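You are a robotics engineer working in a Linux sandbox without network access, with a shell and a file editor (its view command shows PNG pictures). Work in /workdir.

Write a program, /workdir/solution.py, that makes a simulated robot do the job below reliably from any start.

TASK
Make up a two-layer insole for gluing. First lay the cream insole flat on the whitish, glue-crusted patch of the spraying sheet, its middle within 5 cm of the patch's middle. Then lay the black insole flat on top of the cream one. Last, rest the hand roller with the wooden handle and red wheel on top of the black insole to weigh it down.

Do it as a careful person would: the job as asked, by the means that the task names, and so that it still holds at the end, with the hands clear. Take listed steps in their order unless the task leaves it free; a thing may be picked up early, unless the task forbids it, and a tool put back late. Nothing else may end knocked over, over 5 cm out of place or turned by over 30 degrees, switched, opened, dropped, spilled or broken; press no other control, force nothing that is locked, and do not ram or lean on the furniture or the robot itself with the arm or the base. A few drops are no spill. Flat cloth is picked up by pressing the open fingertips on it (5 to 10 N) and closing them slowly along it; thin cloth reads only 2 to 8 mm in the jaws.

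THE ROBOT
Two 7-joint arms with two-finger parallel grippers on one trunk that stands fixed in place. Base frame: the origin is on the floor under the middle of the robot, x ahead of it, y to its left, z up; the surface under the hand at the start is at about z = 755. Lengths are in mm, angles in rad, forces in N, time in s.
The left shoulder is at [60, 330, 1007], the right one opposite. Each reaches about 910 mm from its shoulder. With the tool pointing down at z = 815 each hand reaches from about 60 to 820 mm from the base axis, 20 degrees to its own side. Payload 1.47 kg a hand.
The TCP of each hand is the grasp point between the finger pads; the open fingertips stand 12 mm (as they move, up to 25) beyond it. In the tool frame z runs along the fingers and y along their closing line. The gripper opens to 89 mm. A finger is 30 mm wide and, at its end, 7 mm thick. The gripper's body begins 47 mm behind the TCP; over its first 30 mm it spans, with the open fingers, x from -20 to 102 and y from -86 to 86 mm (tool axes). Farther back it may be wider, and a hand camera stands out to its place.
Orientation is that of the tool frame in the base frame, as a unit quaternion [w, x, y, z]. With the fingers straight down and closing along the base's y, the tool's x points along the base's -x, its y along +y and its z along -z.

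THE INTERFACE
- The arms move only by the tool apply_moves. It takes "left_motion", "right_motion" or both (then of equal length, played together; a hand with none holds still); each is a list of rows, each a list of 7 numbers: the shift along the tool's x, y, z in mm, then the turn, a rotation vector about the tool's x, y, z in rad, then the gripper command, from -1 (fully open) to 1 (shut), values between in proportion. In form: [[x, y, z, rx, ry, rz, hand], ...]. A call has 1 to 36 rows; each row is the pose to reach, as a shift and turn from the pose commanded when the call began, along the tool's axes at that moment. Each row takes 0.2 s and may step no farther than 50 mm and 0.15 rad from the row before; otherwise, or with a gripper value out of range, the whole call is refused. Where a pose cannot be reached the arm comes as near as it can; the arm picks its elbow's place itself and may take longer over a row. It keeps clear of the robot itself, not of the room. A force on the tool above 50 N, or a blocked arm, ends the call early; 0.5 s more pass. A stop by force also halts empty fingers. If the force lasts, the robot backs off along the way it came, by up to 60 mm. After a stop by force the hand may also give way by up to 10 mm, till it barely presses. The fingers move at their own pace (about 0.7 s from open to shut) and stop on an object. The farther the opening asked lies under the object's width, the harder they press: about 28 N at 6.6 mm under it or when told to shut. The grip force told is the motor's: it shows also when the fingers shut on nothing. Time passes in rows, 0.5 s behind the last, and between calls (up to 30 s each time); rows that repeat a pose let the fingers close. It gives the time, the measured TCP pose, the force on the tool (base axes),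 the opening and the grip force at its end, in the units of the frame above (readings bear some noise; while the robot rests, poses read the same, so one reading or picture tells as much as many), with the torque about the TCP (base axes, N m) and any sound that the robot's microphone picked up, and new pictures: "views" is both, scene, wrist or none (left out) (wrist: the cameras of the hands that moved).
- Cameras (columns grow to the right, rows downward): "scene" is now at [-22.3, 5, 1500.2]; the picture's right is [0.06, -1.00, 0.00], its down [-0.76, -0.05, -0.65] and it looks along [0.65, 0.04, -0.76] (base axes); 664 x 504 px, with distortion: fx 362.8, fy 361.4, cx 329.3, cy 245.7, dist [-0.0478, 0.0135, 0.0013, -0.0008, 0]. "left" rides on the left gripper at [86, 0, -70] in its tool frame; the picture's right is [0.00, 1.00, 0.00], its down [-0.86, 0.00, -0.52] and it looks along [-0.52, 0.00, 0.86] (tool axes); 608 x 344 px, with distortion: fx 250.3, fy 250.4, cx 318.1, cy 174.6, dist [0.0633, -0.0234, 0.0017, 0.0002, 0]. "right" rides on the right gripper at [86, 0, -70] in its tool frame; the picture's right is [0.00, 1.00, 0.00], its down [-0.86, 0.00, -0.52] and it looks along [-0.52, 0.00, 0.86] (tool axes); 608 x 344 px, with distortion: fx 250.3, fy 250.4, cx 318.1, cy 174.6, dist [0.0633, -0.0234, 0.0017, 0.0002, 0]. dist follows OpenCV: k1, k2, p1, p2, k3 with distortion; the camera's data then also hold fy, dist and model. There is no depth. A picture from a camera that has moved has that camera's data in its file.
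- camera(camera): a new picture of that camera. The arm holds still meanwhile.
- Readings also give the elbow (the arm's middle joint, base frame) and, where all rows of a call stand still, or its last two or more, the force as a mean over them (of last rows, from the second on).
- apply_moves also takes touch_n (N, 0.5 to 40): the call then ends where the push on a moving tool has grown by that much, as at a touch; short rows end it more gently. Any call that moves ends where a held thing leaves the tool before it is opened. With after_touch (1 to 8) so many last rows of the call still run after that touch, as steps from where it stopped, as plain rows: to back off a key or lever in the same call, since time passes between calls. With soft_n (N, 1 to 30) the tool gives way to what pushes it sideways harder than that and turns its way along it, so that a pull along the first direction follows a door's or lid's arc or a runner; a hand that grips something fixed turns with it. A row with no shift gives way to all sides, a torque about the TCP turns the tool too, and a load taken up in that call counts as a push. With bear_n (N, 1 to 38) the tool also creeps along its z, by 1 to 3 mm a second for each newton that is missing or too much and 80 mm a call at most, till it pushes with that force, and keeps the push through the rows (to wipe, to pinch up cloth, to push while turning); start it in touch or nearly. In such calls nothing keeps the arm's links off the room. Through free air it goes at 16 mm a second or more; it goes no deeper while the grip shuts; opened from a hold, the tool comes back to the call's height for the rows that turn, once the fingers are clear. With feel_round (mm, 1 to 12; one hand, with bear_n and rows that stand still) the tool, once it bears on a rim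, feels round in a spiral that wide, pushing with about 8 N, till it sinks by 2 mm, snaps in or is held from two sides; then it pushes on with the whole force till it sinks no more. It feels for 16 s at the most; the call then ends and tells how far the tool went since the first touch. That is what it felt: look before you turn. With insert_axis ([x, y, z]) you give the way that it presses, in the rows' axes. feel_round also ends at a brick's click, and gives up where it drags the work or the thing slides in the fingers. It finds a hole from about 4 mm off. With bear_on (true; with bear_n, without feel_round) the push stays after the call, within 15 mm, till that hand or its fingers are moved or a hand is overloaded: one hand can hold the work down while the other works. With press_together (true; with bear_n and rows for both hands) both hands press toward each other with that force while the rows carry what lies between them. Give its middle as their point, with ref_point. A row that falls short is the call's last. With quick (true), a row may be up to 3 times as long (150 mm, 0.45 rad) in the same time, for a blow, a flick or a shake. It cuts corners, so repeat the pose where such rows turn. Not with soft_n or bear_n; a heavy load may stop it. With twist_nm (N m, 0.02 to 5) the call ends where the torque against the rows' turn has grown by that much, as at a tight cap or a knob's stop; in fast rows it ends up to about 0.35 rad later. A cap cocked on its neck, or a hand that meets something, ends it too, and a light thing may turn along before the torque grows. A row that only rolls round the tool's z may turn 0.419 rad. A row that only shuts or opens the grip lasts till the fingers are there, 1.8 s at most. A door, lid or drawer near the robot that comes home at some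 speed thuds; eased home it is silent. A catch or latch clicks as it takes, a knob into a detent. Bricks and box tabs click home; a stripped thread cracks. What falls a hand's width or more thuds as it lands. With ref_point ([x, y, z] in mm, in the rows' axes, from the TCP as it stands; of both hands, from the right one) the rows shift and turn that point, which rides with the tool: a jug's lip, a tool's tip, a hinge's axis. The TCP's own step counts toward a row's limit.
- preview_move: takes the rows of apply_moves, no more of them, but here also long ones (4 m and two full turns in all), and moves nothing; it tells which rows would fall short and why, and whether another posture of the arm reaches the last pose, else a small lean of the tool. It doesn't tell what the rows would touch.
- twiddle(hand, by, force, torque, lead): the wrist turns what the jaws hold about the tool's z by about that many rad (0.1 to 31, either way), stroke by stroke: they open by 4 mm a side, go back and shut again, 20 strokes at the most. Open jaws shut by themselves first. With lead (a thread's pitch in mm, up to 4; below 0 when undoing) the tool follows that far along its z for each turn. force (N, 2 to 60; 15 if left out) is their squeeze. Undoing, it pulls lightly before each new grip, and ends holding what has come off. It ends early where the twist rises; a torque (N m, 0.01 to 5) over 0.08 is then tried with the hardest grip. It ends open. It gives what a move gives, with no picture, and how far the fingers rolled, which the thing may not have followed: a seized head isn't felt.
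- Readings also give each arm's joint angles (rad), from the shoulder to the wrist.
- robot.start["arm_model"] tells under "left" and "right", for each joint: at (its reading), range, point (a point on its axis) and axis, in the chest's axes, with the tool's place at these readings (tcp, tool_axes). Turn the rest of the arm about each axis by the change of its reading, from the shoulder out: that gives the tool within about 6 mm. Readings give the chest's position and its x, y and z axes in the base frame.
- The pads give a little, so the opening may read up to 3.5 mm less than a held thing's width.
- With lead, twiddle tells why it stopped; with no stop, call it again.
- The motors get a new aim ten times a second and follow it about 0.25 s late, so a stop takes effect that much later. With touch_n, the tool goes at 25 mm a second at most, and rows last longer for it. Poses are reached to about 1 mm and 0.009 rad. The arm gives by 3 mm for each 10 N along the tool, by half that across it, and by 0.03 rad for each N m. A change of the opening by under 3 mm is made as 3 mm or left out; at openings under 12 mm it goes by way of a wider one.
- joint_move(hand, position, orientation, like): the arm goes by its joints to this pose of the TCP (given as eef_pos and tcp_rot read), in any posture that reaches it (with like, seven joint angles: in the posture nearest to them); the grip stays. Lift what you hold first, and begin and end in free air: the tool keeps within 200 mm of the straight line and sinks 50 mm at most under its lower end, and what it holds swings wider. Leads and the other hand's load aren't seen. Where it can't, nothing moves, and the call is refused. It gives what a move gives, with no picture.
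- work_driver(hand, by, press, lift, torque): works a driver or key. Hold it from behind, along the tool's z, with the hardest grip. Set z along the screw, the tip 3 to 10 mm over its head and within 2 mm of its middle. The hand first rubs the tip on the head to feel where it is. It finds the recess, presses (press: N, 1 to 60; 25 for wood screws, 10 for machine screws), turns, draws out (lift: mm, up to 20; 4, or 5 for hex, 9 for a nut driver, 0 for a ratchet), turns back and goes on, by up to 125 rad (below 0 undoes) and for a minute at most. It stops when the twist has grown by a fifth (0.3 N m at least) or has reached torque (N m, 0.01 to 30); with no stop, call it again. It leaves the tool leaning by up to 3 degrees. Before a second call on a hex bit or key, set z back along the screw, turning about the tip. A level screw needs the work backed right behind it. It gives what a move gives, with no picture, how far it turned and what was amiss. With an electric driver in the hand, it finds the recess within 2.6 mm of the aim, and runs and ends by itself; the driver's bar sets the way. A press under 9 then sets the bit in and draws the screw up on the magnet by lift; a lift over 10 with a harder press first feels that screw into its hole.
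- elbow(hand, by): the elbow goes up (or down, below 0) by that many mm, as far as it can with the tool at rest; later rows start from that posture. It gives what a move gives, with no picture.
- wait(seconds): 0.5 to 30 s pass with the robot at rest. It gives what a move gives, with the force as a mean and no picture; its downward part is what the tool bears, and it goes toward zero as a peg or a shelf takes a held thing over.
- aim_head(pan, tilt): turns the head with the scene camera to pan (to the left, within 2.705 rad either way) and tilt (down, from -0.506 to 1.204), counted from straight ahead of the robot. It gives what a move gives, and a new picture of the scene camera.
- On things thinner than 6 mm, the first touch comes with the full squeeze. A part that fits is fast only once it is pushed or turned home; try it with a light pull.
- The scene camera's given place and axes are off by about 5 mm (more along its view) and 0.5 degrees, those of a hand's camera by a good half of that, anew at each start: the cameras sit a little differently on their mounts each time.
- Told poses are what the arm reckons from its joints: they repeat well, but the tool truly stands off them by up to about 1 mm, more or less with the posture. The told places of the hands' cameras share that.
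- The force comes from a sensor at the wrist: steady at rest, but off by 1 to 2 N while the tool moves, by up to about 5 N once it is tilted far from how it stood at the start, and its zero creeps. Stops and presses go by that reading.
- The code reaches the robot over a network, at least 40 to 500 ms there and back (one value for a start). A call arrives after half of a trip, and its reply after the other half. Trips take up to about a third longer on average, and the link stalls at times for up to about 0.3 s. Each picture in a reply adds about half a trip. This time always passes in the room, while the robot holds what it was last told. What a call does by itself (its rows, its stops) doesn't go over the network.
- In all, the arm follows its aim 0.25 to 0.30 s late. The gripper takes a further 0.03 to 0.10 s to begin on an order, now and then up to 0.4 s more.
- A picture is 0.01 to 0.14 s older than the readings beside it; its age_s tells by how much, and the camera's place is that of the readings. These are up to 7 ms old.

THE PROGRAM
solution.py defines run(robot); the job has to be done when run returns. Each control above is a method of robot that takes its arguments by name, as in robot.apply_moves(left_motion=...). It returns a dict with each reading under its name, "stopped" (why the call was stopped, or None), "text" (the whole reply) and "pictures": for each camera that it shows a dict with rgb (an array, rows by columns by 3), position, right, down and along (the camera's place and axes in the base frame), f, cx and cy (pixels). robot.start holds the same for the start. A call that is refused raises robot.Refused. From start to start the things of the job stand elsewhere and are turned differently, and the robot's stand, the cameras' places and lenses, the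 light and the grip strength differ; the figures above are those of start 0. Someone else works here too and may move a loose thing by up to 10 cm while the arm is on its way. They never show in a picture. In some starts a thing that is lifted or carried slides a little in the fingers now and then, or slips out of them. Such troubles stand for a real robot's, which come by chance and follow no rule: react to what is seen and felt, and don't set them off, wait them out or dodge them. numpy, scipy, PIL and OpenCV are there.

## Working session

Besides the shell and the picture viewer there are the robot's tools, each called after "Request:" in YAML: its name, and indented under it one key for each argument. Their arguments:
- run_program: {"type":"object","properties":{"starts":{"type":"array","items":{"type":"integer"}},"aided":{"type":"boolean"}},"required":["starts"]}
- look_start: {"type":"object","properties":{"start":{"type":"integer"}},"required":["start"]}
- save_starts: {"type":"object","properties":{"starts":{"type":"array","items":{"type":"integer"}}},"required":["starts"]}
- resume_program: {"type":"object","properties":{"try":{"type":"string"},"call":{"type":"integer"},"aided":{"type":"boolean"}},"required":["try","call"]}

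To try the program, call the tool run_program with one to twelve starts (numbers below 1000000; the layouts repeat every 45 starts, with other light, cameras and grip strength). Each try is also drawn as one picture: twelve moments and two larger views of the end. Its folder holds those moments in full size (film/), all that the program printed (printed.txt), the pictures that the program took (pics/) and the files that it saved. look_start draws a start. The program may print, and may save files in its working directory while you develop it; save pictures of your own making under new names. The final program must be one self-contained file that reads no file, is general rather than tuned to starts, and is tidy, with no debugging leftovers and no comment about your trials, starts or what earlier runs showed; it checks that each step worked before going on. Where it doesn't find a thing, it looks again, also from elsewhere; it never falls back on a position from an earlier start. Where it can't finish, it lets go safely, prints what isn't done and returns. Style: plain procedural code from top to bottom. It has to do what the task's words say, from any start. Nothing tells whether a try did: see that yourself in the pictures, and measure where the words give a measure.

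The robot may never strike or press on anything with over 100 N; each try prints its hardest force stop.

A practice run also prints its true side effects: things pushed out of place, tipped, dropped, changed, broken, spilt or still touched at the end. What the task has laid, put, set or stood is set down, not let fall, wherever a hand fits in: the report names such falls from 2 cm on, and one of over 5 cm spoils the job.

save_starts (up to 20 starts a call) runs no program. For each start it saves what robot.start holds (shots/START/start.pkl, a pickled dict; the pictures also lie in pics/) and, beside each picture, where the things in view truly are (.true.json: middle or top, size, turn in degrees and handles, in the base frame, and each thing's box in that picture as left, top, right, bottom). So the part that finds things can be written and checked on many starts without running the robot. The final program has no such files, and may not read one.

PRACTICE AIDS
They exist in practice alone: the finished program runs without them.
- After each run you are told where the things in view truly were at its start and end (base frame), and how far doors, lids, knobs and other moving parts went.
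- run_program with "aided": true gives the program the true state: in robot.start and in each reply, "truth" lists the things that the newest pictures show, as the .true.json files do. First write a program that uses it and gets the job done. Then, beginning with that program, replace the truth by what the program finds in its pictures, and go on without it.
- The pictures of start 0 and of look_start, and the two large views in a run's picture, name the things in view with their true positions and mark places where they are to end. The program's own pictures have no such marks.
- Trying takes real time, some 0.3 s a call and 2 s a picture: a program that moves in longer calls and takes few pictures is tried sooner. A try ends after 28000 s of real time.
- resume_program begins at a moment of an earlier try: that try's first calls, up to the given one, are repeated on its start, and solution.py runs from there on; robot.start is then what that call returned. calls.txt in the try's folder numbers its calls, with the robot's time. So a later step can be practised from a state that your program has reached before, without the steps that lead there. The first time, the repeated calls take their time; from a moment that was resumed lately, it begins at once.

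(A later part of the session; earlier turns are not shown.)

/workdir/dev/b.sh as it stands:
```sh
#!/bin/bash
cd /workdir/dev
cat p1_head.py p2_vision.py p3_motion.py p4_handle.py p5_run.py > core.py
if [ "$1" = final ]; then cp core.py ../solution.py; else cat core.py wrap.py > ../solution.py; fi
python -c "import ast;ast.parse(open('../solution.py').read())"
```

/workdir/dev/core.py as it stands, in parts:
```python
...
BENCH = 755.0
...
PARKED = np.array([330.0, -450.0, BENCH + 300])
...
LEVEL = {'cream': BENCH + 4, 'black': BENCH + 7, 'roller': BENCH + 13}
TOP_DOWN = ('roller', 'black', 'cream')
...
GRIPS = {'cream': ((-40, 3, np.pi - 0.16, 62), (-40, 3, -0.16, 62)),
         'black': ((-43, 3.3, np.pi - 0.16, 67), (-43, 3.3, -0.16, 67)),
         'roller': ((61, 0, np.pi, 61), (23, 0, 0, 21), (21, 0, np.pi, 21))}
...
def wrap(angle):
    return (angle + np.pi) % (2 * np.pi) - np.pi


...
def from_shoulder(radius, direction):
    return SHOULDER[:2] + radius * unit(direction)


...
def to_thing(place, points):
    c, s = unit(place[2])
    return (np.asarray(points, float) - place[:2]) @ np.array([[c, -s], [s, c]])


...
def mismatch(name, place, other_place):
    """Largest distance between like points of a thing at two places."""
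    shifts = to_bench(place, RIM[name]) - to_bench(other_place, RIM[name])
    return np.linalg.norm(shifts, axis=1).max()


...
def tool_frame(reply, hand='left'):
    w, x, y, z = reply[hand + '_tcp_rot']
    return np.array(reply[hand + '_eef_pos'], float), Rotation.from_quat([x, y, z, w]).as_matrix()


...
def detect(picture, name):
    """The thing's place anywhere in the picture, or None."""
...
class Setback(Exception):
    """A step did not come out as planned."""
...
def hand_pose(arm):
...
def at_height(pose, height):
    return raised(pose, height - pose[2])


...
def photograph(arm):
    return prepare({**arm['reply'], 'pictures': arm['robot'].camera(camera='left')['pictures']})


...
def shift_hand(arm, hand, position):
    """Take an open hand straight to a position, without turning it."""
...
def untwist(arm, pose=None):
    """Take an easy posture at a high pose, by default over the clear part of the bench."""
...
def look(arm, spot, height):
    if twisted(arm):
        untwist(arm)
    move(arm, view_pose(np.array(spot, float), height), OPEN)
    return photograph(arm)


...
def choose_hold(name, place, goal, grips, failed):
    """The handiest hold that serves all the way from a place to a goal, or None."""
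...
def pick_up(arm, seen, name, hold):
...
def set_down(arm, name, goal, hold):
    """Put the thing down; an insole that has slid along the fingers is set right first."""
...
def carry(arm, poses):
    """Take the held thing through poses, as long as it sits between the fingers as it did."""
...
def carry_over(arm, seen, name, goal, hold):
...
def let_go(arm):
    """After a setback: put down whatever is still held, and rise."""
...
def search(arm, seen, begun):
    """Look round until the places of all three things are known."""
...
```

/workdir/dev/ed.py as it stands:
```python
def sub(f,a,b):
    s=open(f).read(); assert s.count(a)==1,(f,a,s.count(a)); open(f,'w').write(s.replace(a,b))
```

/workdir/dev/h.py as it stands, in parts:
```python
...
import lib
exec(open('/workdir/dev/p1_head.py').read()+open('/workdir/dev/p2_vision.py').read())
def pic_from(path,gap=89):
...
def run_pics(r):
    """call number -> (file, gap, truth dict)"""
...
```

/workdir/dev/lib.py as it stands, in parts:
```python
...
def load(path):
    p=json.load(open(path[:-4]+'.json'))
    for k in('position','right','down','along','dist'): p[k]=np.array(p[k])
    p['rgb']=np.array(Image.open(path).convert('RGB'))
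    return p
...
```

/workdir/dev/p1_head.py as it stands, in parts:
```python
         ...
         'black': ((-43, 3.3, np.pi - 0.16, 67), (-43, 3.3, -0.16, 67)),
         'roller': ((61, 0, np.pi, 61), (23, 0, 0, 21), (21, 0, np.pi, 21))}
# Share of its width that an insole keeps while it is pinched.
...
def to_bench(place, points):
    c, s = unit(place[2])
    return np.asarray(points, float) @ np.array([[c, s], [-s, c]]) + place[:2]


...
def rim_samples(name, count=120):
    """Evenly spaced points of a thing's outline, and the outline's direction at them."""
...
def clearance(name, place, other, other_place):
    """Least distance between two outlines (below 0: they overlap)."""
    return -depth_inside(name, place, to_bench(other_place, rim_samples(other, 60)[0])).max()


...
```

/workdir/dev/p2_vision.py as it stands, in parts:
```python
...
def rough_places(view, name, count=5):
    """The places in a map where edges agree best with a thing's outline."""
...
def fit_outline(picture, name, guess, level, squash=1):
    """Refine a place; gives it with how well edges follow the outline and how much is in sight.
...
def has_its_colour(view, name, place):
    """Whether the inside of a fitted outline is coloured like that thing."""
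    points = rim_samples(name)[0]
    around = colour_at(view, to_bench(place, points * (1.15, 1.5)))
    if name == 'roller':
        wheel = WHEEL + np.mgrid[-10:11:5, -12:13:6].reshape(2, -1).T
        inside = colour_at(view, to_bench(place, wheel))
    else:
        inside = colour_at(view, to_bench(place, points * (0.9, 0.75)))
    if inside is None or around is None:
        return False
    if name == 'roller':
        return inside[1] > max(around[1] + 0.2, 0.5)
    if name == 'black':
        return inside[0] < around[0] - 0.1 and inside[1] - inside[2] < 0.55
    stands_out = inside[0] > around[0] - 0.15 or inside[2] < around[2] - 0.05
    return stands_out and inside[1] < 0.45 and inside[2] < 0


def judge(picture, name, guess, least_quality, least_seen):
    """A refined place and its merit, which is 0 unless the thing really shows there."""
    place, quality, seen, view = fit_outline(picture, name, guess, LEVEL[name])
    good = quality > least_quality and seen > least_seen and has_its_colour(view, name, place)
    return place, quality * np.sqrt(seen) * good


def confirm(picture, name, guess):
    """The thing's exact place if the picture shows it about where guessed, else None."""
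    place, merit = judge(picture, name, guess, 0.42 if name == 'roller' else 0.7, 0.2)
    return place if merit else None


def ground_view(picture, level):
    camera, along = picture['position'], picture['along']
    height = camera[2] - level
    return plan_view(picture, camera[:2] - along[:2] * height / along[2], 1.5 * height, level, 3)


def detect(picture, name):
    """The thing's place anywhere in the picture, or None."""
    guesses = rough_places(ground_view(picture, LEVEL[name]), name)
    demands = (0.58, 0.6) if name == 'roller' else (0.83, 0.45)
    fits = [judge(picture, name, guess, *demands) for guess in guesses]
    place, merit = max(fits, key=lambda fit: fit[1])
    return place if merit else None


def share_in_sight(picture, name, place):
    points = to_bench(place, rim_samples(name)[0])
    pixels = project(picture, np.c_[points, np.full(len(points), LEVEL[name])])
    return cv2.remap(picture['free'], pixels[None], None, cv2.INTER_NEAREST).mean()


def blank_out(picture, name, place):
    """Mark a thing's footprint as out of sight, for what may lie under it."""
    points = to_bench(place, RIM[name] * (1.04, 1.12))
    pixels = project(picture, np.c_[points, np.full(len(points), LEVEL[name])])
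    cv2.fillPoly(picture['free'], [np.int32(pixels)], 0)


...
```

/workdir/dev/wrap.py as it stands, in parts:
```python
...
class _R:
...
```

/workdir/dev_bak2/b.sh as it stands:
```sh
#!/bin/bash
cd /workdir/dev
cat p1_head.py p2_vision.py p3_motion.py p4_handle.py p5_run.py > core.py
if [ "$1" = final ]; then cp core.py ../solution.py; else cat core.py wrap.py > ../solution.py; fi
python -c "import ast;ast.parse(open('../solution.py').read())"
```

View /workdir/dev/m.png

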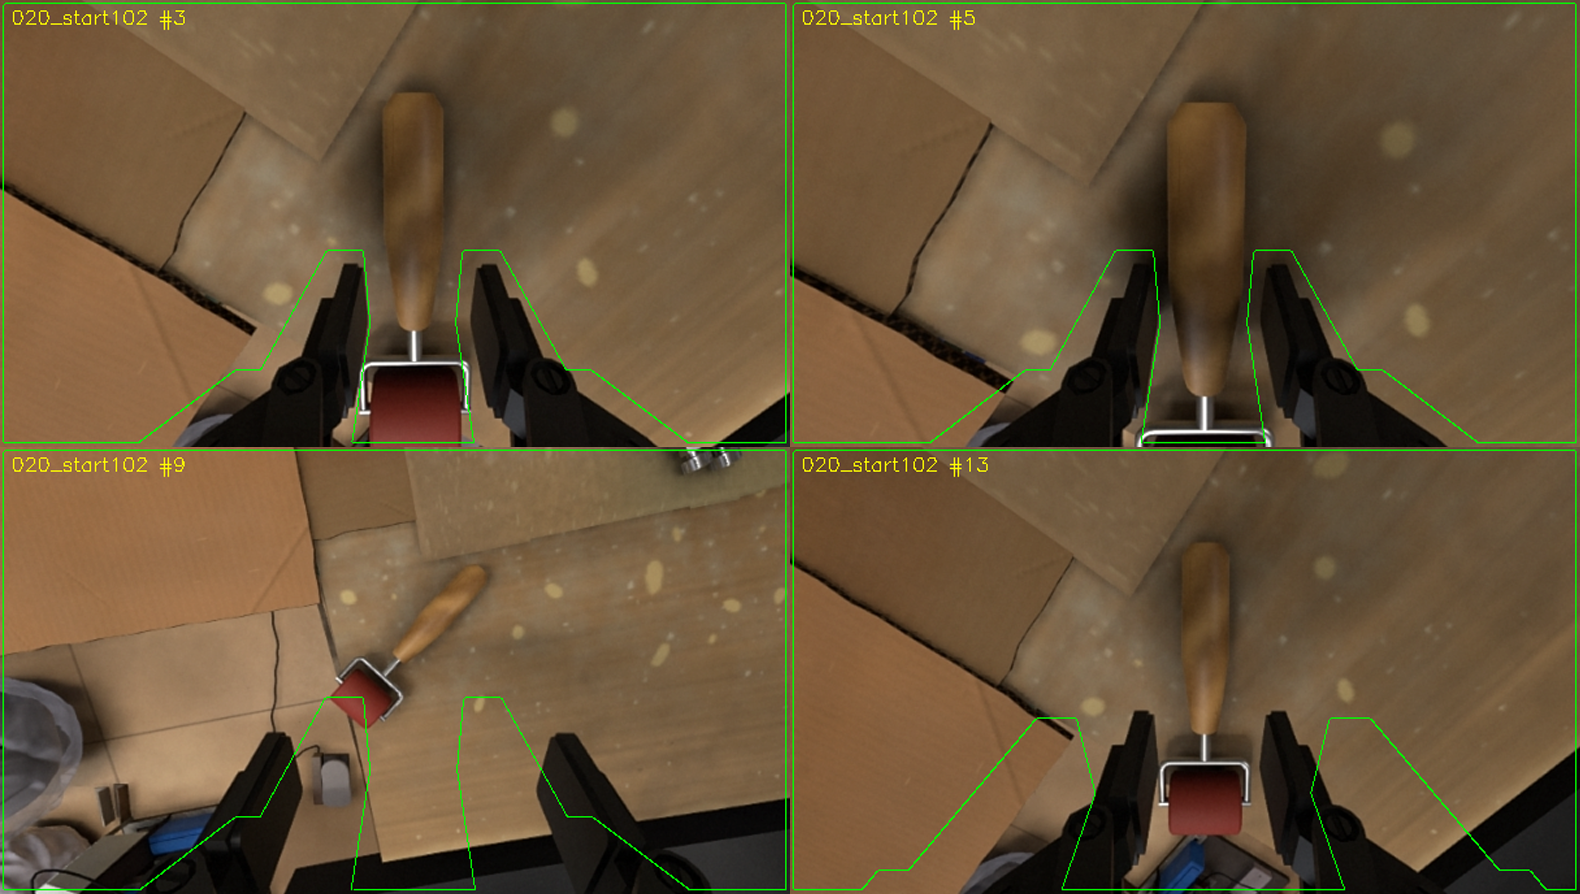

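```bash
cd /workdir/dev; cp -r /workdir/dev /workdir/dev_bak3; python - <<'E'
from ed import sub
f='p2_vision.py'
sub(f,'''    """Whether the inside of a fitted outline is coloured like that thing."""''','''    """Whether the inside of a fitted outline is coloured like that thing; None if out of sight."""''')
sub(f,'''    if inside is None or around is None:
        return False
''','''    if inside is None or around is None:
        return None
''')
sub(f,'''def judge(picture, name, guess, least_quality, least_seen):
    """A refined place and its merit, which is 0 unless the thing really shows there."""
    place, quality, seen, view = fit_outline(picture, name, guess, LEVEL[name])
    good = quality > least_quality and seen > least_seen and has_its_colour(view, name, place)
    return place, quality * np.sqrt(seen) * good


def confirm(picture, name, guess):
    """The thing's exact place if the picture shows it about where guessed, else None."""
    place, merit = judge(picture, name, guess, 0.42 if name == 'roller' else 0.7, 0.2)
    return place if merit else None
''','''def confirm(picture, name, guess):
    """The thing's exact place if the picture shows it about where guessed, else None."""
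    place, quality, seen, view = fit_outline(picture, name, guess, LEVEL[name])
    fits = quality > (0.42 if name == 'roller' else 0.7) and seen > 0.2
    return place if fits and has_its_colour(view, name, place) in (True, None) else None
''')
sub(f,'''    guesses = rough_places(ground_view(picture, LEVEL[name]), name)
    demands = (0.58, 0.6) if name == 'roller' else (0.83, 0.45)
    fits = [judge(picture, name, guess, *demands) for guess in guesses]
    place, merit = max(fits, key=lambda fit: fit[1])
    return place if merit else None
''','''    least_quality, least_seen = (0.58, 0.6) if name == 'roller' else (0.83, 0.45)
    found = {}
    for guess in rough_places(ground_view(picture, LEVEL[name]), name):
        place, quality, seen, view = fit_outline(picture, name, guess, LEVEL[name])
        if quality > least_quality and seen > least_seen and has_its_colour(view, name, place):
            found[quality * np.sqrt(seen)] = place
    return found[max(found)] if found else None
''')
E
./b.sh; cat core.py wrap.py t_sag.py > ../solution.py; grep -l judge *.py
```

```text
(no output)
```

Request:
resume_program:
  try: "018_start102"
  call: 77
  aided: true

```text
start 102: the program ran to its end; ended at 372 s after 112 calls; force stops 0; side effects: none; picture: runs/021_start102/film.png
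truly, at the start (base frame, mm): medium foam insole middle [696.0, 276.0, 755.0], turned -179.0 degrees; spraying sheet top [785.0, 85.0, 755.0], turned -90.0 degrees; large black foam insole middle [857.0, 567.0, 758.0], turned -74.0 degrees; hand roller middle [429.0, 255.0, 763.0], turned 127.0 degrees; roller wheel middle [384.0, 318.0, 769.0], turned to -0.0 degrees (shut 0.0, open 360.0); spray width knob middle [527.0, 12.0, 765.0], turned to 180.0 degrees (shut 0.0, open 180.0); glue flow knob middle [527.0, -11.0, 765.0], turned to 360.0 degrees (shut 0.0, open 360.0); glue spray gun middle [618.0, -27.0, 771.0], turned 21.0 degrees; spray gun trigger middle [624.0, -26.0, 771.0], turned to -0.0 degrees (shut 0.0, open 16.0); crumpled film scrap middle [718.0, -159.0, 755.0]
truly, at the end (base frame, mm): medium foam insole middle [836.0, 75.0, 756.0], turned 163.0 degrees; spraying sheet top [785.0, 85.0, 755.0], turned -90.0 degrees; large black foam insole middle [848.0, 69.0, 759.0], turned 164.0 degrees; hand roller middle [782.0, 91.0, 773.0], turned 151.0 degrees; roller wheel middle [715.0, 129.0, 774.0], turned to -907.1 degrees (shut 0.0, open 360.0); spray gun trigger middle [624.0, -26.0, 771.0], turned to -0.0 degrees (shut 0.0, open 16.0); glue spray gun middle [618.0, -27.0, 771.0], turned 21.0 degrees; spray width knob middle [527.0, 12.0, 765.0], turned to 180.0 degrees (shut 0.0, open 180.0); glue flow knob middle [527.0, -11.0, 765.0], turned to 360.0 degrees (shut 0.0, open 360.0); rubber band middle [784.0, -78.0, 756.0], turned -75.0 degrees; rubber band middle [827.0, -81.0, 756.0], turned -75.0 degrees; crumpled film scrap middle [718.0, -159.0, 755.0]; blue air hose middle [591.0, -549.0, 797.0]; lid middle [1122.0, 134.0, 866.0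], turned -90.0 degrees; spray can middle [1121.0, 83.0, 835.0], turned -102.0 degrees; small bottle middle [1122.0, 134.0, 813.0], turned -90.0 degrees
truly, parts that move: roller wheel turns from 0 (shut) to 360 (open) degrees: -0 at the start, -970.4 to -0 on the way, -907.1 at the end; spray width knob turns from 0 (shut) to 180 (open) degrees: 180 at the start, 180 to 180 on the way, 180 at the end; glue flow knob turns from 0 (shut) to 360 (open) degrees: 360 at the start, 360 to 360 on the way, 360 at the end; spray gun trigger turns from 0 (shut) to 16 (open) degrees: -0 at the start, -0 to -0 on the way, -0 at the end
HOLD (10, 0, 3.141592653589793, 21, 0.2) [780.    94.     2.75]
grip tilt 0 [428.0, 254.0, 763.0] 125.0 [750.0, 777.0] lean 0.20 [-0.06, 0.0, 0.02] 26.9 19.9
  carry tilt 15 [427.0, 257.0, 783.0] 125.0 [750.0, 817.0] lean 0.20 [-0.03, 0.02, -0.01] 26.9 20.0
  carry tilt 11 [602.0, 177.0, 784.0] 156.0 [755.0, 813.0] lean 0.20 [0.0, -0.04, -0.06] 26.9 20.0
  carry tilt 11 [776.0, 96.0, 784.0] 156.0 [755.0, 813.0] lean 0.20 [-0.02, -0.02, 0.01] 26.9 19.8
down tilt 3 [776.0, 96.0, 773.0] 157.0 [755.0, 791.0] lean 0.20 [-0.01, -0.02, 0.0] 36.7 0.1
HOLD (14, 0, 3.141592653589793, 21, 0.2) [470.   200.     2.75]
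grip tilt 3 [775.0, 95.0, 773.0] 155.0 [755.0, 791.0] lean 0.20 [-0.03, -0.03, 0.02] 25.0 19.5
  carry tilt 12 [774.0, 95.0, 785.0] 155.0 [755.0, 815.0] lean 0.20 [-0.08, 0.01, 0.0] 25.0 19.8
  carry tilt 12 [626.0, 147.0, 785.0] 156.0 [755.0, 814.0] lean 0.20 [-0.01, 0.06, 0.03] 24.6 19.9
  carry tilt 16 [475.0, 198.0, 785.0] 156.0 [750.0, 820.0] lean 0.20 [0.01, 0.02, -0.01] 24.6 19.4
down tilt 3 [475.0, 198.0, 767.0] 156.0 [750.0, 784.0] lean 0.20 [-0.02, -0.01, 0.0] 36.7 0.1
HOLD (18, 0, 3.141592653589793, 21, 0.2) [600.   260.     2.95]
grip tilt 3 [475.0, 196.0, 767.0] 154.0 [750.0, 784.0] lean 0.19 [0.01, 0.04, -0.03] 24.6 20.4
  carry tilt 20 [476.0, 196.0, 790.0] 154.0 [751.0, 829.0] lean 0.20 [0.02, 0.0, -0.02] 24.6 19.9
  carry tilt 20 [539.0, 230.0, 790.0] 169.0 [751.0, 829.0] lean 0.20 [0.03, -0.01, -0.01] 24.6 20.5
  carry tilt 18 [602.0, 259.0, 790.0] 169.0 [754.0, 827.0] lean 0.21 [0.02, 0.04, 0.05] 24.6 19.7
down tilt 3 [597.0, 260.0, 766.0] 169.0 [749.0, 783.0] lean 0.20 [0.0, 0.01, -0.01] 36.3 0.1
HOLD (6, 0, 3.141592653589793, 21, 0.35) [780.    94.     2.75]
grip tilt 3 [596.0, 257.0, 766.0] 167.0 [749.0, 783.0] lean 0.34 [0.08, -0.03, 0.03] 26.9 19.6
  carry tilt 15 [597.0, 259.0, 783.0] 165.0 [749.0, 818.0] lean 0.36 [0.07, 0.03, 0.03] 26.9 19.8
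  carry tilt 11 [689.0, 176.0, 783.0] 153.0 [754.0, 813.0] lean 0.35 [0.02, 0.0, -0.02] 26.9 19.0
  carry tilt 12 [780.0, 95.0, 784.0] 152.0 [754.0, 814.0] lean 0.35 [0.07, -0.04, 0.02] 26.9 19.9
down tilt 3 [780.0, 96.0, 773.0] 153.0 [755.0, 791.0] lean 0.35 [0.05, -0.06, 0.03] 36.3 0.0
HOLD (10, 0, 3.141592653589793, 21, 0.5) [620.   260.     2.95]
grip tilt 3 [780.0, 95.0, 773.0] 152.0 [755.0, 791.0] lean 0.50 [0.1, -0.04, 0.05] 24.6 19.7
the fingers hold nothing
```

```bash
cd /workdir/dev; cat > t_sag.py <<'E'

def run(robot):
    robot = _R(robot)
    arm = {'robot': robot, 'reply': robot.start, 'gap': 89.0, 'width': 0}
    def tilt(tag):
        r = robot.camera(camera='left')
        for t in r['truth']:
            if t['name'] == 'hand roller':
                pl = np.r_[t['centre'][:2], np.radians(t['yaw'])]
                tcp, ax = tool_frame(arm['reply']); pad = tcp + ax[:, 2] * 5
                print(tag, 'tilt', t['tilt'], t['foot_top_z'], 'pad at', to_thing(pl, pad[:2]).round(0), arm['reply']['left_ft_force'], arm['reply']['left_finger_gap'], arm['reply']['left_grip_force'])
    seen = {'roller': np.array([430.9, 252.3, 2.19]), 'black': np.array([780.1, 94.7, 2.81])}
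    for st, lean, w in ((72, 0.2, 61), (66, 0.2, 61), (60, 0.2, 61), (54, 0.2, 61), (78, 0.2, 61), (61, 0, 61), (53, 0, 61), (28, 0.2, 21), (36, 0.2, 21)):
        hold = (st, 0, np.pi, w, lean)
        print('HOLD', hold)
        try:
            pick_up(arm, seen, 'roller', hold); tilt('grip')
            p = hand_pose(arm)
            carry(arm, [at_height(p, BENCH + 26)]); tilt('  lift')
            arm['reply'] = robot.wait(seconds=3); tilt('  wait')
            set_down(arm, 'roller', seen['roller'], hold)
            seen['roller'] = confirm(photograph(arm), 'roller', seen['roller'])
        except Setback as e:
            print(e); let_go(arm)
            seen['roller'] = detect(look(arm, hand_pose(arm), 300), 'roller')
E
cat core.py wrap.py t_sag.py > ../solution.py
```

```text
(no output)
```

Request:
resume_program:
  try: "018_start102"
  call: 77
  aided: true

```text
start 102: the program ran to its end; ended at 491 s after 180 calls; force stops 0; side effects: none; picture: runs/022_start102/film.png
truly, at the start (base frame, mm): medium foam insole middle [696.0, 276.0, 755.0], turned -179.0 degrees; spraying sheet top [785.0, 85.0, 755.0], turned -90.0 degrees; large black foam insole middle [857.0, 567.0, 758.0], turned -74.0 degrees; hand roller middle [429.0, 255.0, 763.0], turned 127.0 degrees; roller wheel middle [384.0, 318.0, 769.0], turned to -0.0 degrees (shut 0.0, open 360.0); spray width knob middle [527.0, 12.0, 765.0], turned to 180.0 degrees (shut 0.0, open 180.0); glue flow knob middle [527.0, -11.0, 765.0], turned to 360.0 degrees (shut 0.0, open 360.0); glue spray gun middle [618.0, -27.0, 771.0], turned 21.0 degrees; spray gun trigger middle [624.0, -26.0, 771.0], turned to -0.0 degrees (shut 0.0, open 16.0); crumpled film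 scrap middle [718.0, -159.0, 755.0]
truly, at the end (base frame, mm): spraying sheet top [785.0, 85.0, 755.0], turned -90.0 degrees; large black foam insole middle [779.0, 97.0, 759.0], turned 161.0 degrees; hand roller middle [435.0, 231.0, 763.0], turned 135.0 degrees; roller wheel middle [381.0, 286.0, 769.0], turned to 17.4 degrees (shut 0.0, open 360.0); spray width knob middle [527.0, 12.0, 765.0], turned to 180.0 degrees (shut 0.0, open 180.0); glue flow knob middle [527.0, -11.0, 765.0], turned to 360.0 degrees (shut 0.0, open 360.0); glue spray gun middle [618.0, -27.0, 771.0], turned 21.0 degrees; spray gun trigger middle [624.0, -26.0, 771.0], turned to -0.0 degrees (shut 0.0, open 16.0); blue air hose middle [591.0, -549.0, 797.0]; blue crate lid middle [658.0, -395.0, 757.0], turned -90.0 degrees
truly, parts that move: roller wheel turns from 0 (shut) to 360 (open) degrees: -0 at the start, -40.1 to 18.4 on the way, 17.4 at the end; spray width knob turns from 0 (shut) to 180 (open) degrees: 180 at the start, 180 to 180 on the way, 180 at the end; glue flow knob turns from 0 (shut) to 360 (open) degrees: 360 at the start, 360 to 360 on the way, 360 at the end; spray gun trigger turns from 0 (shut) to 16 (open) degrees: -0 at the start, -0 to -0 on the way, -0 at the end
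HOLD (72, 0, 3.141592653589793, 61, 0.2)
grip tilt 0 [750.0, 777.0] pad at [63. -1.] [-0.6, 0.2, 0.6] 58.5 20.0
  lift tilt 6 [764.0, 807.0] pad at [62. -1.] [-0.3, 0.3, -1.6] 58.5 19.8
  wait tilt 13 [747.0, 807.0] pad at [60. -0.] [-0.3, 0.3, -1.4] 58.5 19.9
HOLD (66, 0, 3.141592653589793, 61, 0.2)
grip tilt 0 [750.0, 777.0] pad at [57. -0.] [0.1, 0.7, 0.1] 58.1 19.9
  lift tilt 0 [781.0, 808.0] pad at [56. -0.] [0.0, 0.5, -1.5] 58.1 19.7
  wait tilt 0 [780.0, 808.0] pad at [56.  0.] [0.2, 0.4, -1.6] 58.1 20.2
HOLD (60, 0, 3.141592653589793, 61, 0.2)
grip tilt 0 [750.0, 777.0] pad at [51. -1.] [0.1, -0.1, 0.0] 57.7 20.5
  lift tilt 1 [776.0, 807.0] pad at [49. -0.] [0.1, 0.2, -1.6] 57.7 20.1
  wait tilt 2 [775.0, 807.0] pad at [50. -0.] [0.3, 0.2, -1.7] 57.7 19.7
HOLD (54, 0, 3.141592653589793, 61, 0.2)
grip tilt 0 [750.0, 777.0] pad at [44.  0.] [0.2, 0.5, -0.2] 57.3 19.4
  lift tilt 14 [747.0, 812.0] pad at [42.  0.] [0.2, 0.3, -1.5] 57.3 19.7
  wait tilt 14 [747.0, 812.0] pad at [42.  0.] [0.4, 0.5, -0.9] 57.3 19.5
HOLD (78, 0, 3.141592653589793, 61, 0.2)
grip tilt 0 [750.0, 777.0] pad at [67. -0.] [-0.1, 0.3, 0.0] 58.5 20.3
  lift tilt 0 [780.0, 808.0] pad at [67. -0.] [-0.3, 0.2, -1.7] 58.5 20.2
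  wait tilt 0 [780.0, 808.0] pad at [67. -0.] [0.2, 0.2, -1.7] 58.5 20.4
HOLD (61, 0, 3.141592653589793, 61, 0)
grip tilt 0 [750.0, 777.0] pad at [63. -1.] [0.6, 0.2, 0.2] 58.5 19.8
  lift tilt 6 [764.0, 807.0] pad at [63.  0.] [0.3, 0.5, -1.8] 58.5 18.8
  wait tilt 10 [755.0, 807.0] pad at [61. -1.] [0.1, 0.6, -1.8] 58.5 19.2
HOLD (53, 0, 3.141592653589793, 61, 0)
grip tilt 0 [750.0, 777.0] pad at [55. -0.] [0.4, 0.4, -0.1] 58.1 20.1
  lift tilt 10 [754.0, 809.0] pad at [53. -1.] [0.6, 0.3, -1.8] 58.1 19.9
  wait tilt 11 [753.0, 808.0] pad at [53. -1.] [0.5, 0.3, -1.9] 58.1 19.8
HOLD (28, 0, 3.141592653589793, 21, 0.2)
grip tilt 0 [750.0, 777.0] pad at [18. -1.] [0.1, -0.3, 0.1] 22.2 19.8
  lift tilt 22 [751.0, 835.0] pad at [18. -1.] [0.3, -0.1, -0.9] 21.8 19.6
  wait tilt 22 [751.0, 835.0] pad at [18. -1.] [0.4, -0.2, -0.5] 21.8 19.3
HOLD (36, 0, 3.141592653589793, 21, 0.2)
grip tilt 0 [750.0, 777.0] pad at [26. -0.] [0.1, -0.7, 0.3] 19.9 20.9
  lift tilt 25 [751.0, 841.0] pad at [26. -0.] [0.1, -0.7, -1.4] 19.9 20.6
  wait tilt 24 [751.0, 841.0] pad at [26. -0.] [0.4, -0.7, -1.0] 19.9 20.7
```

```bash
cd /workdir/dev; cat > t_sag.py <<'E'

def run(robot):
    robot = _R(robot)
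    arm = {'robot': robot, 'reply': robot.start, 'gap': 89.0, 'width': 0}
    def state():
        r = robot.camera(camera='left')
        for t in r['truth']:
            if t['name'] == 'hand roller':
                pl = np.r_[t['centre'][:2], np.radians(t['yaw'])]
                tcp, ax = tool_frame(arm['reply']); pad = tcp + ax[:, 2] * 5
                return t['tilt'], to_thing(pl, pad[:2]).round(0), round(np.degrees(wrap(hand_pose(arm)[3] - pl[2] - np.pi)), 1), t['foot_top_z']
    seen = dict.fromkeys(TOP_DOWN)
    shift_hand(arm, 'right', PARKED); untwist(arm); search(arm, seen, False)
    spot = np.r_[from_shoulder(430, -0.35), np.pi - 0.35]
    out = open('sag.txt', 'w', buffering=1)
    for k in range(4):
        try:
            if mismatch('roller', seen['roller'], spot) < 40: break
            g = spot.copy(); hold = None
            for turn in sorted(np.arange(-12, 13) / 4, key=abs):
                g[2] = spot[2] + turn
                hold = choose_hold('roller', seen['roller'], g, GRIPS['roller'], [])
                if hold: break
            carry_over(arm, seen, 'roller', g, hold)
        except Setback: let_go(arm)
        seen['roller'] = detect(look(arm, hand_pose(arm), 300), 'roller')
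    for st, lean, up in TESTS:
        hold = (st, 0, np.pi, 61, lean)
        try:
            pick_up(arm, seen, 'roller', hold); a = state()
            p = hand_pose(arm)
            carry(arm, [at_height(p, BENCH + 26)]); b = state()
            arm['reply'] = robot.wait(seconds=3); c = state()
            print(st, lean, 'pad', a[1], 'yaw', a[2], 'z', round(p[2] - a[3][0], 1), 'tilt', a[0], b[0], c[0], 'gap', arm['reply']['left_finger_gap'], arm['reply']['left_grip_force'], file=out)
            set_down(arm, 'roller', spot, hold)
            seen['roller'] = confirm(photograph(arm), 'roller', spot)
            if seen['roller'] is None: raise Setback('lost')
        except Setback as e:
            print(st, e, file=out); let_go(arm)
            seen['roller'] = detect(look(arm, hand_pose(arm), 300), 'roller')
TESTS = [(s, 0.2, 0) for s in (72, 66, 60, 78, 84)] * 3
E
cat core.py wrap.py t_sag.py > ../solution.py
```

```text
(no output)
```

Request:
run_program:
  starts: [102,112,91]
  aided: true

```text
start 102: the program ran to its end; ended at 577 s after 328 calls; force stops 0; side effects: none; picture: runs/023_start102/film.png
truly, at the start (base frame, mm): medium foam insole middle [696.0, 276.0, 755.0], turned -179.0 degrees; spraying sheet top [785.0, 85.0, 755.0], turned -90.0 degrees; large black foam insole middle [857.0, 567.0, 758.0], turned -74.0 degrees; hand roller middle [429.0, 255.0, 763.0], turned 127.0 degrees; roller wheel middle [384.0, 318.0, 769.0], turned to -0.0 degrees (shut 0.0, open 360.0); spray width knob middle [527.0, 12.0, 765.0], turned to 180.0 degrees (shut 0.0, open 180.0); glue flow knob middle [527.0, -11.0, 765.0], turned to 360.0 degrees (shut 0.0, open 360.0); glue spray gun middle [618.0, -27.0, 771.0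], turned 21.0 degrees; spray gun trigger middle [624.0, -26.0, 771.0], turned to -0.0 degrees (shut 0.0, open 16.0); crumpled film scrap middle [718.0, -159.0, 755.0]
truly, at the end (base frame, mm): medium foam insole middle [696.0, 276.0, 755.0], turned -179.0 degrees; spraying sheet top [785.0, 85.0, 755.0], turned -90.0 degrees; large black foam insole middle [857.0, 567.0, 758.0], turned -74.0 degrees; hand roller middle [466.0, 184.0, 767.0], turned 162.0 degrees; roller wheel middle [393.0, 209.0, 769.0], turned to -12.4 degrees (shut 0.0, open 360.0); spray width knob middle [527.0, 12.0, 765.0], turned to 180.0 degrees (shut 0.0, open 180.0); glue flow knob middle [527.0, -11.0, 765.0], turned to 360.0 degrees (shut 0.0, open 360.0); glue spray gun middle [618.0, -27.0, 771.0], turned 21.0 degrees; spray gun trigger middle [624.0, -26.0, 771.0], turned to -0.0 degrees (shut 0.0, open 16.0); blue air hose middle [591.0, -549.0, 797.0]; blue crate lid middle [658.0, -395.0, 757.0], turned -90.0 degrees
truly, parts that move: roller wheel turns from 0 (shut) to 360 (open) degrees: -0 at the start, -13.5 to -0 on the way, -12.4 at the end; spray width knob turns from 0 (shut) to 180 (open) degrees: 180 at the start, 180 to 180 on the way, 180 at the end; glue flow knob turns from 0 (shut) to 360 (open) degrees: 360 at the start, 360 to 360 on the way, 360 at the end; spray gun trigger turns from 0 (shut) to 16 (open) degrees: -0 at the start, -0 to -0 on the way, -0 at the end

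start 112: the program ran to its end; ended at 511 s after 324 calls; force stops 0; side effects: none; picture: runs/023_start112/film.png
truly, at the start (base frame, mm): medium foam insole middle [696.0, 276.0, 755.0], turned -179.0 degrees; spraying sheet top [785.0, 85.0, 755.0], turned -90.0 degrees; large black foam insole middle [646.0, 555.0, 758.0], turned 144.0 degrees; hand roller middle [345.0, 245.0, 763.0], turned 127.0 degrees; spray width knob middle [527.0, 12.0, 765.0], turned to 180.0 degrees (shut 0.0, open 180.0); glue flow knob middle [527.0, -11.0, 765.0], turned to 360.0 degrees (shut 0.0, open 360.0); glue spray gun middle [618.0, -28.0, 771.0], turned 21.0 degrees; spray gun trigger middle [624.0, -26.0, 771.0], turned to -0.0 degrees (shut 0.0, open 16.0); crumpled film scrap middle [718.0, -159.0, 755.0]; rubber band middle [784.0, -78.0, 756.0], turned -75.0 degrees; rubber band middle [827.0, -81.0, 756.0], turned -75.0 degrees; roller wheel middle [299.0, 308.0, 769.0], turned to -0.0 degrees (shut 0.0, open 360.0)
truly, at the end (base frame, mm): medium foam insole middle [696.0, 276.0, 755.0], turned -179.0 degrees; spraying sheet top [785.0, 85.0, 755.0], turned -90.0 degrees; large black foam insole middle [646.0, 555.0, 758.0], turned 144.0 degrees; hand roller middle [465.0, 182.0, 767.0], turned 160.0 degrees; roller wheel middle [392.0, 209.0, 769.0], turned to -15.5 degrees (shut 0.0, open 360.0); spray width knob middle [527.0, 12.0, 765.0], turned to 180.0 degrees (shut 0.0, open 180.0); glue flow knob middle [527.0, -11.0, 765.0], turned to 360.0 degrees (shut 0.0, open 360.0); glue spray gun middle [618.0, -28.0, 771.0], turned 21.0 degrees; spray gun trigger middle [624.0, -26.0, 771.0], turned to -0.0 degrees (shut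 0.0, open 16.0); blue air hose middle [591.0, -549.0, 797.0]; blue crate lid middle [658.0, -395.0, 757.0], turned -90.0 degrees
truly, parts that move: spray width knob turns from 0 (shut) to 180 (open) degrees: 180 at the start, 180 to 180 on the way, 180 at the end; glue flow knob turns from 0 (shut) to 360 (open) degrees: 360 at the start, 360 to 360 on the way, 360 at the end; spray gun trigger turns from 0 (shut) to 16 (open) degrees: -0 at the start, -0 to -0 on the way, -0 at the end; roller wheel turns from 0 (shut) to 360 (open) degrees: -0 at the start, -16.5 to -0 on the way, -15.5 at the end

start 91: the program ran to its end; ended at 524 s after 348 calls; force stops 0; side effects: none; picture: runs/023_start91/film.png
truly, at the start (base frame, mm): medium foam insole middle [696.0, 276.0, 755.0], turned -179.0 degrees; spraying sheet top [785.0, 85.0, 755.0], turned -90.0 degrees; large black foam insole middle [704.0, 602.0, 758.0], turned 56.0 degrees; hand roller middle [328.0, 232.0, 763.0], turned -5.0 degrees; spray width knob middle [527.0, 12.0, 765.0], turned to 180.0 degrees (shut 0.0, open 180.0); glue flow knob middle [527.0, -11.0, 765.0], turned to 360.0 degrees (shut 0.0, open 360.0); glue spray gun middle [618.0, -28.0, 771.0], turned 21.0 degrees; spray gun trigger middle [624.0, -26.0, 771.0], turned to -0.0 degrees (shut 0.0, open 16.0); roller wheel middle [405.0, 224.0, 769.0], turned to -0.0 degrees (shut 0.0, open 360.0); crumpled film scrap middle [718.0, -159.0, 755.0]; rubber band middle [784.0, -78.0, 756.0], turned -75.0 degrees; rubber band middle [827.0, -81.0, 756.0], turned -75.0 degrees
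truly, at the end (base frame, mm): medium foam insole middle [696.0, 276.0, 755.0], turned -179.0 degrees; spraying sheet top [785.0, 85.0, 755.0], turned -90.0 degrees; large black foam insole middle [704.0, 602.0, 758.0], turned 56.0 degrees; hand roller middle [465.0, 183.0, 767.0], turned 161.0 degrees; roller wheel middle [392.0, 209.0, 769.0], turned to 81.3 degrees (shut 0.0, open 360.0); spray width knob middle [527.0, 12.0, 765.0], turned to 180.0 degrees (shut 0.0, open 180.0); glue flow knob middle [527.0, -11.0, 765.0], turned to 360.0 degrees (shut 0.0, open 360.0); glue spray gun middle [618.0, -28.0, 771.0], turned 21.0 degrees; spray gun trigger middle [624.0, -26.0, 771.0], turned to -0.0 degrees (shut 0.0, open 16.0); blue air hose middle [591.0, -549.0, 797.0]; blue crate lid middle [658.0, -395.0, 757.0], turned -90.0 degrees; woven sack of foam blanks middle [708.0, -391.0, 824.0], turned -89.0 degrees
truly, parts that move: spray width knob turns from 0 (shut) to 180 (open) degrees: 180 at the start, 180 to 180 on the way, 180 at the end; glue flow knob turns from 0 (shut) to 360 (open) degrees: 360 at the start, 360 to 360 on the way, 360 at the end; spray gun trigger turns from 0 (shut) to 16 (open) degrees: -0 at the start, -0 to -0 on the way, -0 at the end; roller wheel turns from 0 (shut) to 360 (open) degrees: -0 at the start, -12.7 to 128.6 on the way, 81.3 at the end
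```

```bash
cd /workdir/runs; for d in 023_*; do echo $d; sort -s -k1,1n $d/sag.txt; done
```

```text
023_start102
60 0.2 pad [51. -1.] yaw -1.1 z 1.0 tilt 2 4 4 gap 57.7 20.1
60 0.2 pad [50.  0.] yaw -1.3 z 1.5 tilt 2 1 2 gap 57.7 20.2
60 0.2 pad [50.  0.] yaw -0.9 z 1.2 tilt 2 3 3 gap 57.7 19.7
66 0.2 pad [56.  1.] yaw -0.7 z 0.9 tilt 2 2 2 gap 58.1 20.0
66 0.2 pad [57.  0.] yaw -0.9 z 0.8 tilt 3 2 2 gap 58.1 20.4
66 0.2 pad [57.  0.] yaw -1.3 z 0.9 tilt 2 2 2 gap 58.1 20.1
72 0.2 pad [63. -1.] yaw -1.5 z 1.2 tilt 2 2 2 gap 58.5 19.8
72 0.2 pad [63.  0.] yaw -1.0 z 1.6 tilt 2 1 10 gap 58.5 19.5
72 0.2 pad [62. -0.] yaw -1.3 z 1.3 tilt 2 2 2 gap 58.5 19.8
78 0.2 pad [68. -0.] yaw -0.9 z 1.9 tilt 2 2 2 gap 58.5 19.9
78 0.2 pad [69. -1.] yaw -1.1 z 0.8 tilt 2 2 2 gap 58.5 19.1
78 0.2 pad [69. -1.] yaw -1.5 z 1.7 tilt 2 5 10 gap 58.5 19.7
84 0.2 pad [74. -0.] yaw -1.3 z 0.9 tilt 2 11 11 gap 58.5 19.8
84 0.2 pad [75. -1.] yaw -1.4 z 1.4 tilt 2 10 11 gap 58.5 19.6
84 0.2 pad [74.  0.] yaw -0.9 z 1.6 tilt 2 10 11 gap 58.5 20.0
023_start112
60 0.2 pad [52. -0.] yaw -0.1 z 1.0 tilt 2 8 8 gap 57.6 20.8
60 0.2 pad [50. -0.] yaw 0.4 z 0.7 tilt 2 12 12 gap 57.6 19.9
60 0.2 pad [50. -0.] yaw -0.8 z 0.9 tilt 2 2 1 gap 57.6 21.7
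66 0.2 pad [56. -1.] yaw -0.8 z 0.2 tilt 2 2 2 gap 58.0 20.7
66 0.2 pad [56.  0.] yaw 0.4 z 0.5 tilt 2 2 2 gap 58.0 20.8
66 0.2 pad [56.  0.] yaw 0.2 z 0.2 tilt 2 2 2 gap 58.0 21.1
72 0.2 pad [63. -0.] yaw -0.4 z -0.0 tilt 2 2 2 gap 58.4 21.0
72 0.2 pad [63. -0.] yaw -0.3 z 0.0 tilt 2 2 2 gap 58.4 20.6
72 0.2 pad [62. -1.] yaw -0.8 z 0.8 tilt 2 2 2 gap 58.4 20.8
78 0.2 pad [69. -1.] yaw -0.8 z 0.6 tilt 2 2 2 gap 58.4 20.4
78 0.2 pad [68. -1.] yaw -0.7 z 1.1 tilt 2 2 2 gap 58.4 20.2
78 0.2 pad [69. -0.] yaw 0.2 z 0.3 tilt 2 2 2 gap 58.4 20.8
84 0.2 pad [75.  0.] yaw -0.4 z 0.0 tilt 2 2 2 gap 58.4 21.4
84 stopped in row 3 (left hand): the held thing left the tool; the commanded pose is now the measured one
84 0.2 pad [75. -0.] yaw -0.2 z 0.1 tilt 2 2 2 gap 58.4 20.7
023_start91
60 0.2 pad [49. -1.] yaw -1.1 z 1.2 tilt 2 4 5 gap 57.7 23.6
60 0.2 pad [50.  0.] yaw -0.4 z 0.3 tilt 2 3 4 gap 57.7 23.6
60 0.2 pad [49. -0.] yaw -0.9 z 0.6 tilt 2 1 1 gap 57.7 23.5
66 0.2 pad [55. -1.] yaw -0.9 z 0.1 tilt 2 2 2 gap 58.1 23.2
66 0.2 pad [55. -0.] yaw -1.0 z -0.1 tilt 2 1 1 gap 58.1 23.4
66 0.2 pad [55. -1.] yaw -1.7 z 0.4 tilt 2 1 2 gap 58.1 23.5
72 0.2 pad [61.  1.] yaw -0.5 z 0.4 tilt 2 2 2 gap 58.5 23.7
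72 0.2 pad [62. -1.] yaw -0.8 z 0.0 tilt 2 2 2 gap 58.5 23.8
72 0.2 pad [63. -1.] yaw -1.8 z 0.4 tilt 2 2 2 gap 58.5 22.9
78 0.2 pad [68. -1.] yaw -1.5 z 1.0 tilt 2 2 2 gap 58.5 23.1
78 0.2 pad [67. -1.] yaw -1.0 z 0.0 tilt 2 2 2 gap 58.5 23.2
78 0.2 pad [67. -0.] yaw -0.8 z 0.7 tilt 2 2 2 gap 58.5 23.6
84 0.2 pad [74. -1.] yaw -1.0 z 0.5 tilt 2 8 10 gap 58.5 23.5
84 0.2 pad [74. -1.] yaw -1.3 z 0.0 tilt 2 5 8 gap 58.5 23.7
84 0.2 pad [75. -1.] yaw -0.9 z 0.7 tilt 2 0 0 gap 58.5 23.5
```

```bash
cd /workdir/dev; python - <<'E'
from ed import sub
f='p2_vision.py'
sub(f,'''    return place if fits and has_its_colour(view, name, place) in (True, None) else None
''','''    coloured = has_its_colour(view, name, place)
    return place if fits and (coloured or coloured is None and name == 'roller') else None
''')
sub('p1_head.py',"'roller': ((61, 0, np.pi, 61),","'roller': ((55.5, 0, np.pi, 61),")
E
./b.sh; cat > ev4.py <<'E'
# partly covered cream: candidates and their scores
import sys,pickle
from h import *
import h
from multiprocessing import Pool
def rough2(view, name, count=5, c=0.3):
    points, along = rim_samples(name)
    half = int(np.linalg.norm(points, axis=1).max() / view['cell']) + 2
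    layers = [np.float32(view['edges'].real), np.float32(view['edges'].imag), view['seen']]
    best = np.full(view['seen'].shape, -np.inf)
    best_turn = np.zeros_like(best)
    for turn in np.radians(np.arange(0, 360, 4)):
        cells = np.rint(to_bench(np.array([0, 0, turn]), points) / view['cell']).astype(int) + half
        stencil = np.zeros((2 * half + 1,) * 2, np.complex64)
        np.add.at(stencil, tuple(cells.T), -(along * np.exp(1j * turn)) ** 2)
        score = sum(cv2.filter2D(layer, -1, np.float32(part), borderType=cv2.BORDER_CONSTANT)
                    for layer, part in zip(layers, (stencil.real, stencil.imag, -c*abs(stencil))))
        best_turn[score > best] = turn
        best = np.maximum(best, score)
    peaks = np.argwhere(best == ndimage.maximum_filter(best, 9))
    peaks = peaks[np.argsort(-best[tuple(peaks.T)])[:count]]
    return [np.r_[view['corner'] + peak * view['cell'], best_turn[tuple(peak)]] for peak in peaks]
def job(a):
    r,c,f,g,T=a
    p=pic_from(f,g)
    if p['position'][2]<1000: return None
    for n in ('roller','black'):
        if n in T:
            pl=confirm(p,n,T[n][:3])
            if pl is not None: blank_out(p,n,pl)
            elif n=='black': return None
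    s=share_in_sight(p,'cream',T['cream'][:3])
    out=[]
    for cc in (0,0.3):
        o=[]
        for gs in rough2(ground_view(p,LEVEL['cream']),'cream',5,cc):
            pl,q,se,v=fit_outline(p,'cream',gs,LEVEL['cream'])
            o.append((round(mismatch('cream',pl,T['cream'][:3])),round(q,2),round(se,2),has_its_colour(v,'cream',pl),round(clearance('cream',pl,'black',T['black'][:3]))))
        out.append(o)
    return r,c,round(s,2),round(mismatch('cream',T['cream'][:3],T['black'][:3])),out
if __name__=='__main__':
    J=[]
    for d in sorted(sum([glob.glob(f'/workdir/runs/{a}_*') for a in sys.argv[1:]],[])):
        r=os.path.basename(d)
        for c,(f,g,T) in run_pics(r).items():
            if 'cream' in T and 'black' in T and np.linalg.norm(T['cream'][:2]-T['black'][:2])<170 and clearance('cream',T['cream'][:3],'black',T['black'][:3])<0: J.append((r,c,f,g,T))
    print(len(J))
    R=[x for x in Pool(2).map(job,J) if x]
    pickle.dump(R,open('ev4.pkl','wb')); print(len(R))
E
time OMP_NUM_THREADS=1 python ev4.py 012 013 014 016 017 018; python - <<'E'
import pickle
R=pickle.load(open('/workdir/dev/ev4.pkl','rb'))
for r,c,s,m,out in R:
    if s>0.05: print(r,c,s,m,[[x for x in o if x[1]>0.75] for o in out])
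for k in (0,1):
    F=sorted([(x[1],x[2],x[3],x[4],r,c) for r,c,s,m,out in R for x in out[k] if x[0]>15 and x[4]<0 and x[2]>0.1],key=lambda x:-x[0]); print(k,F[:12])
E
```

```text
544
147
012_start7 61 0.08 8 [[], [(451, np.float64(0.79), np.float64(0.41), np.False_, 238)]]
012_start7 84 0.08 8 [[], [(461, np.float64(0.86), np.float64(0.4), np.False_, 232)]]
013_start0 5 0.42 328 [[], [(5, np.float64(0.97), np.float64(0.42), np.True_, -4), (567, np.float64(0.91), np.float64(0.41), np.False_, 384)]]
013_start0 7 0.52 328 [[], [(5, np.float64(0.96), np.float64(0.51), np.True_, -9)]]
013_start0 9 0.59 328 [[(10, np.float64(0.98), np.float64(0.62), np.True_, -7)], [(10, np.float64(0.98), np.float64(0.62), np.True_, -7), (330, np.float64(0.92), np.float64(0.18), None, -17)]]
013_start0 11 0.9 328 [[(5, np.float64(0.98), np.float64(0.9), np.True_, -7)], [(5, np.float64(0.98), np.float64(0.9), np.True_, -7)]]
013_start0 13 0.45 328 [[], [(4, np.float64(0.88), np.float64(0.48), np.True_, -6), (559, np.float64(0.9), np.float64(0.41), np.False_, 378)]]
013_start0 15 0.38 328 [[], []]
014_start47 219 0.25 26 [[], [(14, np.float64(0.84), np.float64(0.39), None, -15)]]
014_start47 238 0.23 26 [[], [(15, np.float64(0.78), np.float64(0.38), None, -16)]]
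014_start49 63 0.28 9 [[], [(459, np.float64(0.86), np.float64(0.32), np.False_, 227)]]
014_start49 86 0.28 9 [[], [(461, np.float64(0.86), np.float64(0.35), np.False_, 227)]]
014_start51 100 0.06 16 [[], [(578, np.float64(0.92), np.float64(0.33), np.True_, 298)]]
014_start51 131 0.09 16 [[], [(14, np.float64(0.77), np.float64(0.22), None, -8)]]
014_start51 181 0.08 16 [[], []]
014_start51 200 0.06 16 [[], []]
014_start51 231 0.08 16 [[], []]
014_start55 104 0.1 6 [[], []]
014_start55 139 0.09 6 [[], [(451, np.float64(0.79), np.float64(0.39), np.False_, 216), (460, np.float64(0.89), np.float64(0.35), np.False_, 207)]]
016_start70 217 0.24 37 [[], []]
017_start51 77 0.4 23 [[], [(6, np.float64(0.96), np.float64(0.43), np.True_, -22)]]
017_start51 100 0.14 9 [[], []]
017_start51 139 0.11 9 [[], []]
018_start102 101 0.35 60 [[], [(3, np.float64(0.94), np.float64(0.33), np.True_, -38)]]
018_start102 166 0.4 80 [[], [(5, np.float64(0.95), np.float64(0.4), np.True_, -44)]]
018_start102 193 0.4 80 [[], [(10, np.float64(0.94), np.float64(0.42), np.True_, -43)]]
018_start102 216 0.41 80 [[], [(9, np.float64(0.93), np.float64(0.41), np.True_, -43)]]
018_start105 100 0.14 6 [[], [(439, np.float64(0.82), np.float64(0.42), np.True_, 225)]]
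018_start105 138 0.15 6 [[], []]
018_start114 69 0.21 5 [[], []]
018_start114 120 0.21 5 [[], []]
018_start93 201 0.17 40 [[], []]
018_start93 224 0.49 40 [[], [(3, np.float64(0.93), np.float64(0.41), np.True_, -25)]]
0 [(np.float64(0.45), np.float64(0.9), np.True_, -2, '012_start67', 253), (np.float64(0.45), np.float64(0.92), np.True_, -2, '013_start0', 11)]
1 [(np.float64(0.97), np.float64(0.28), None, -8, '014_start51', 158), (np.float64(0.97), np.float64(0.28), None, -9, '014_start51', 208), (np.float64(0.96), np.float64(0.3), None, -8, '014_start51', 258), (np.float64(0.92), np.float64(0.18), None, -17, '013_start0', 9), (np.float64(0.88), np.float64(0.15), None, -11, '012_start67', 240), (np.float64(0.85), np.float64(0.21), None, -10, '012_start67', 140), (np.float64(0.8), np.float64(0.28), None, -14, '012_start67', 202), (np.float64(0.77), np.float64(0.28), None, -15, '012_start67', 153), (np.float64(0.77), np.float64(0.32), None, -16, '012_start67', 279), (np.float64(0.71), np.float64(0.28), None, -9, '012_start67', 115), (np.float64(0.68), np.float64(0.32), None, -9, '012_start67', 164), (np.float64(0.68), np.float64(0.16), None, -12, '012_start67', 289)]
real	3m38.497s
user	6m58.870s
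sys	0m3.341s
```

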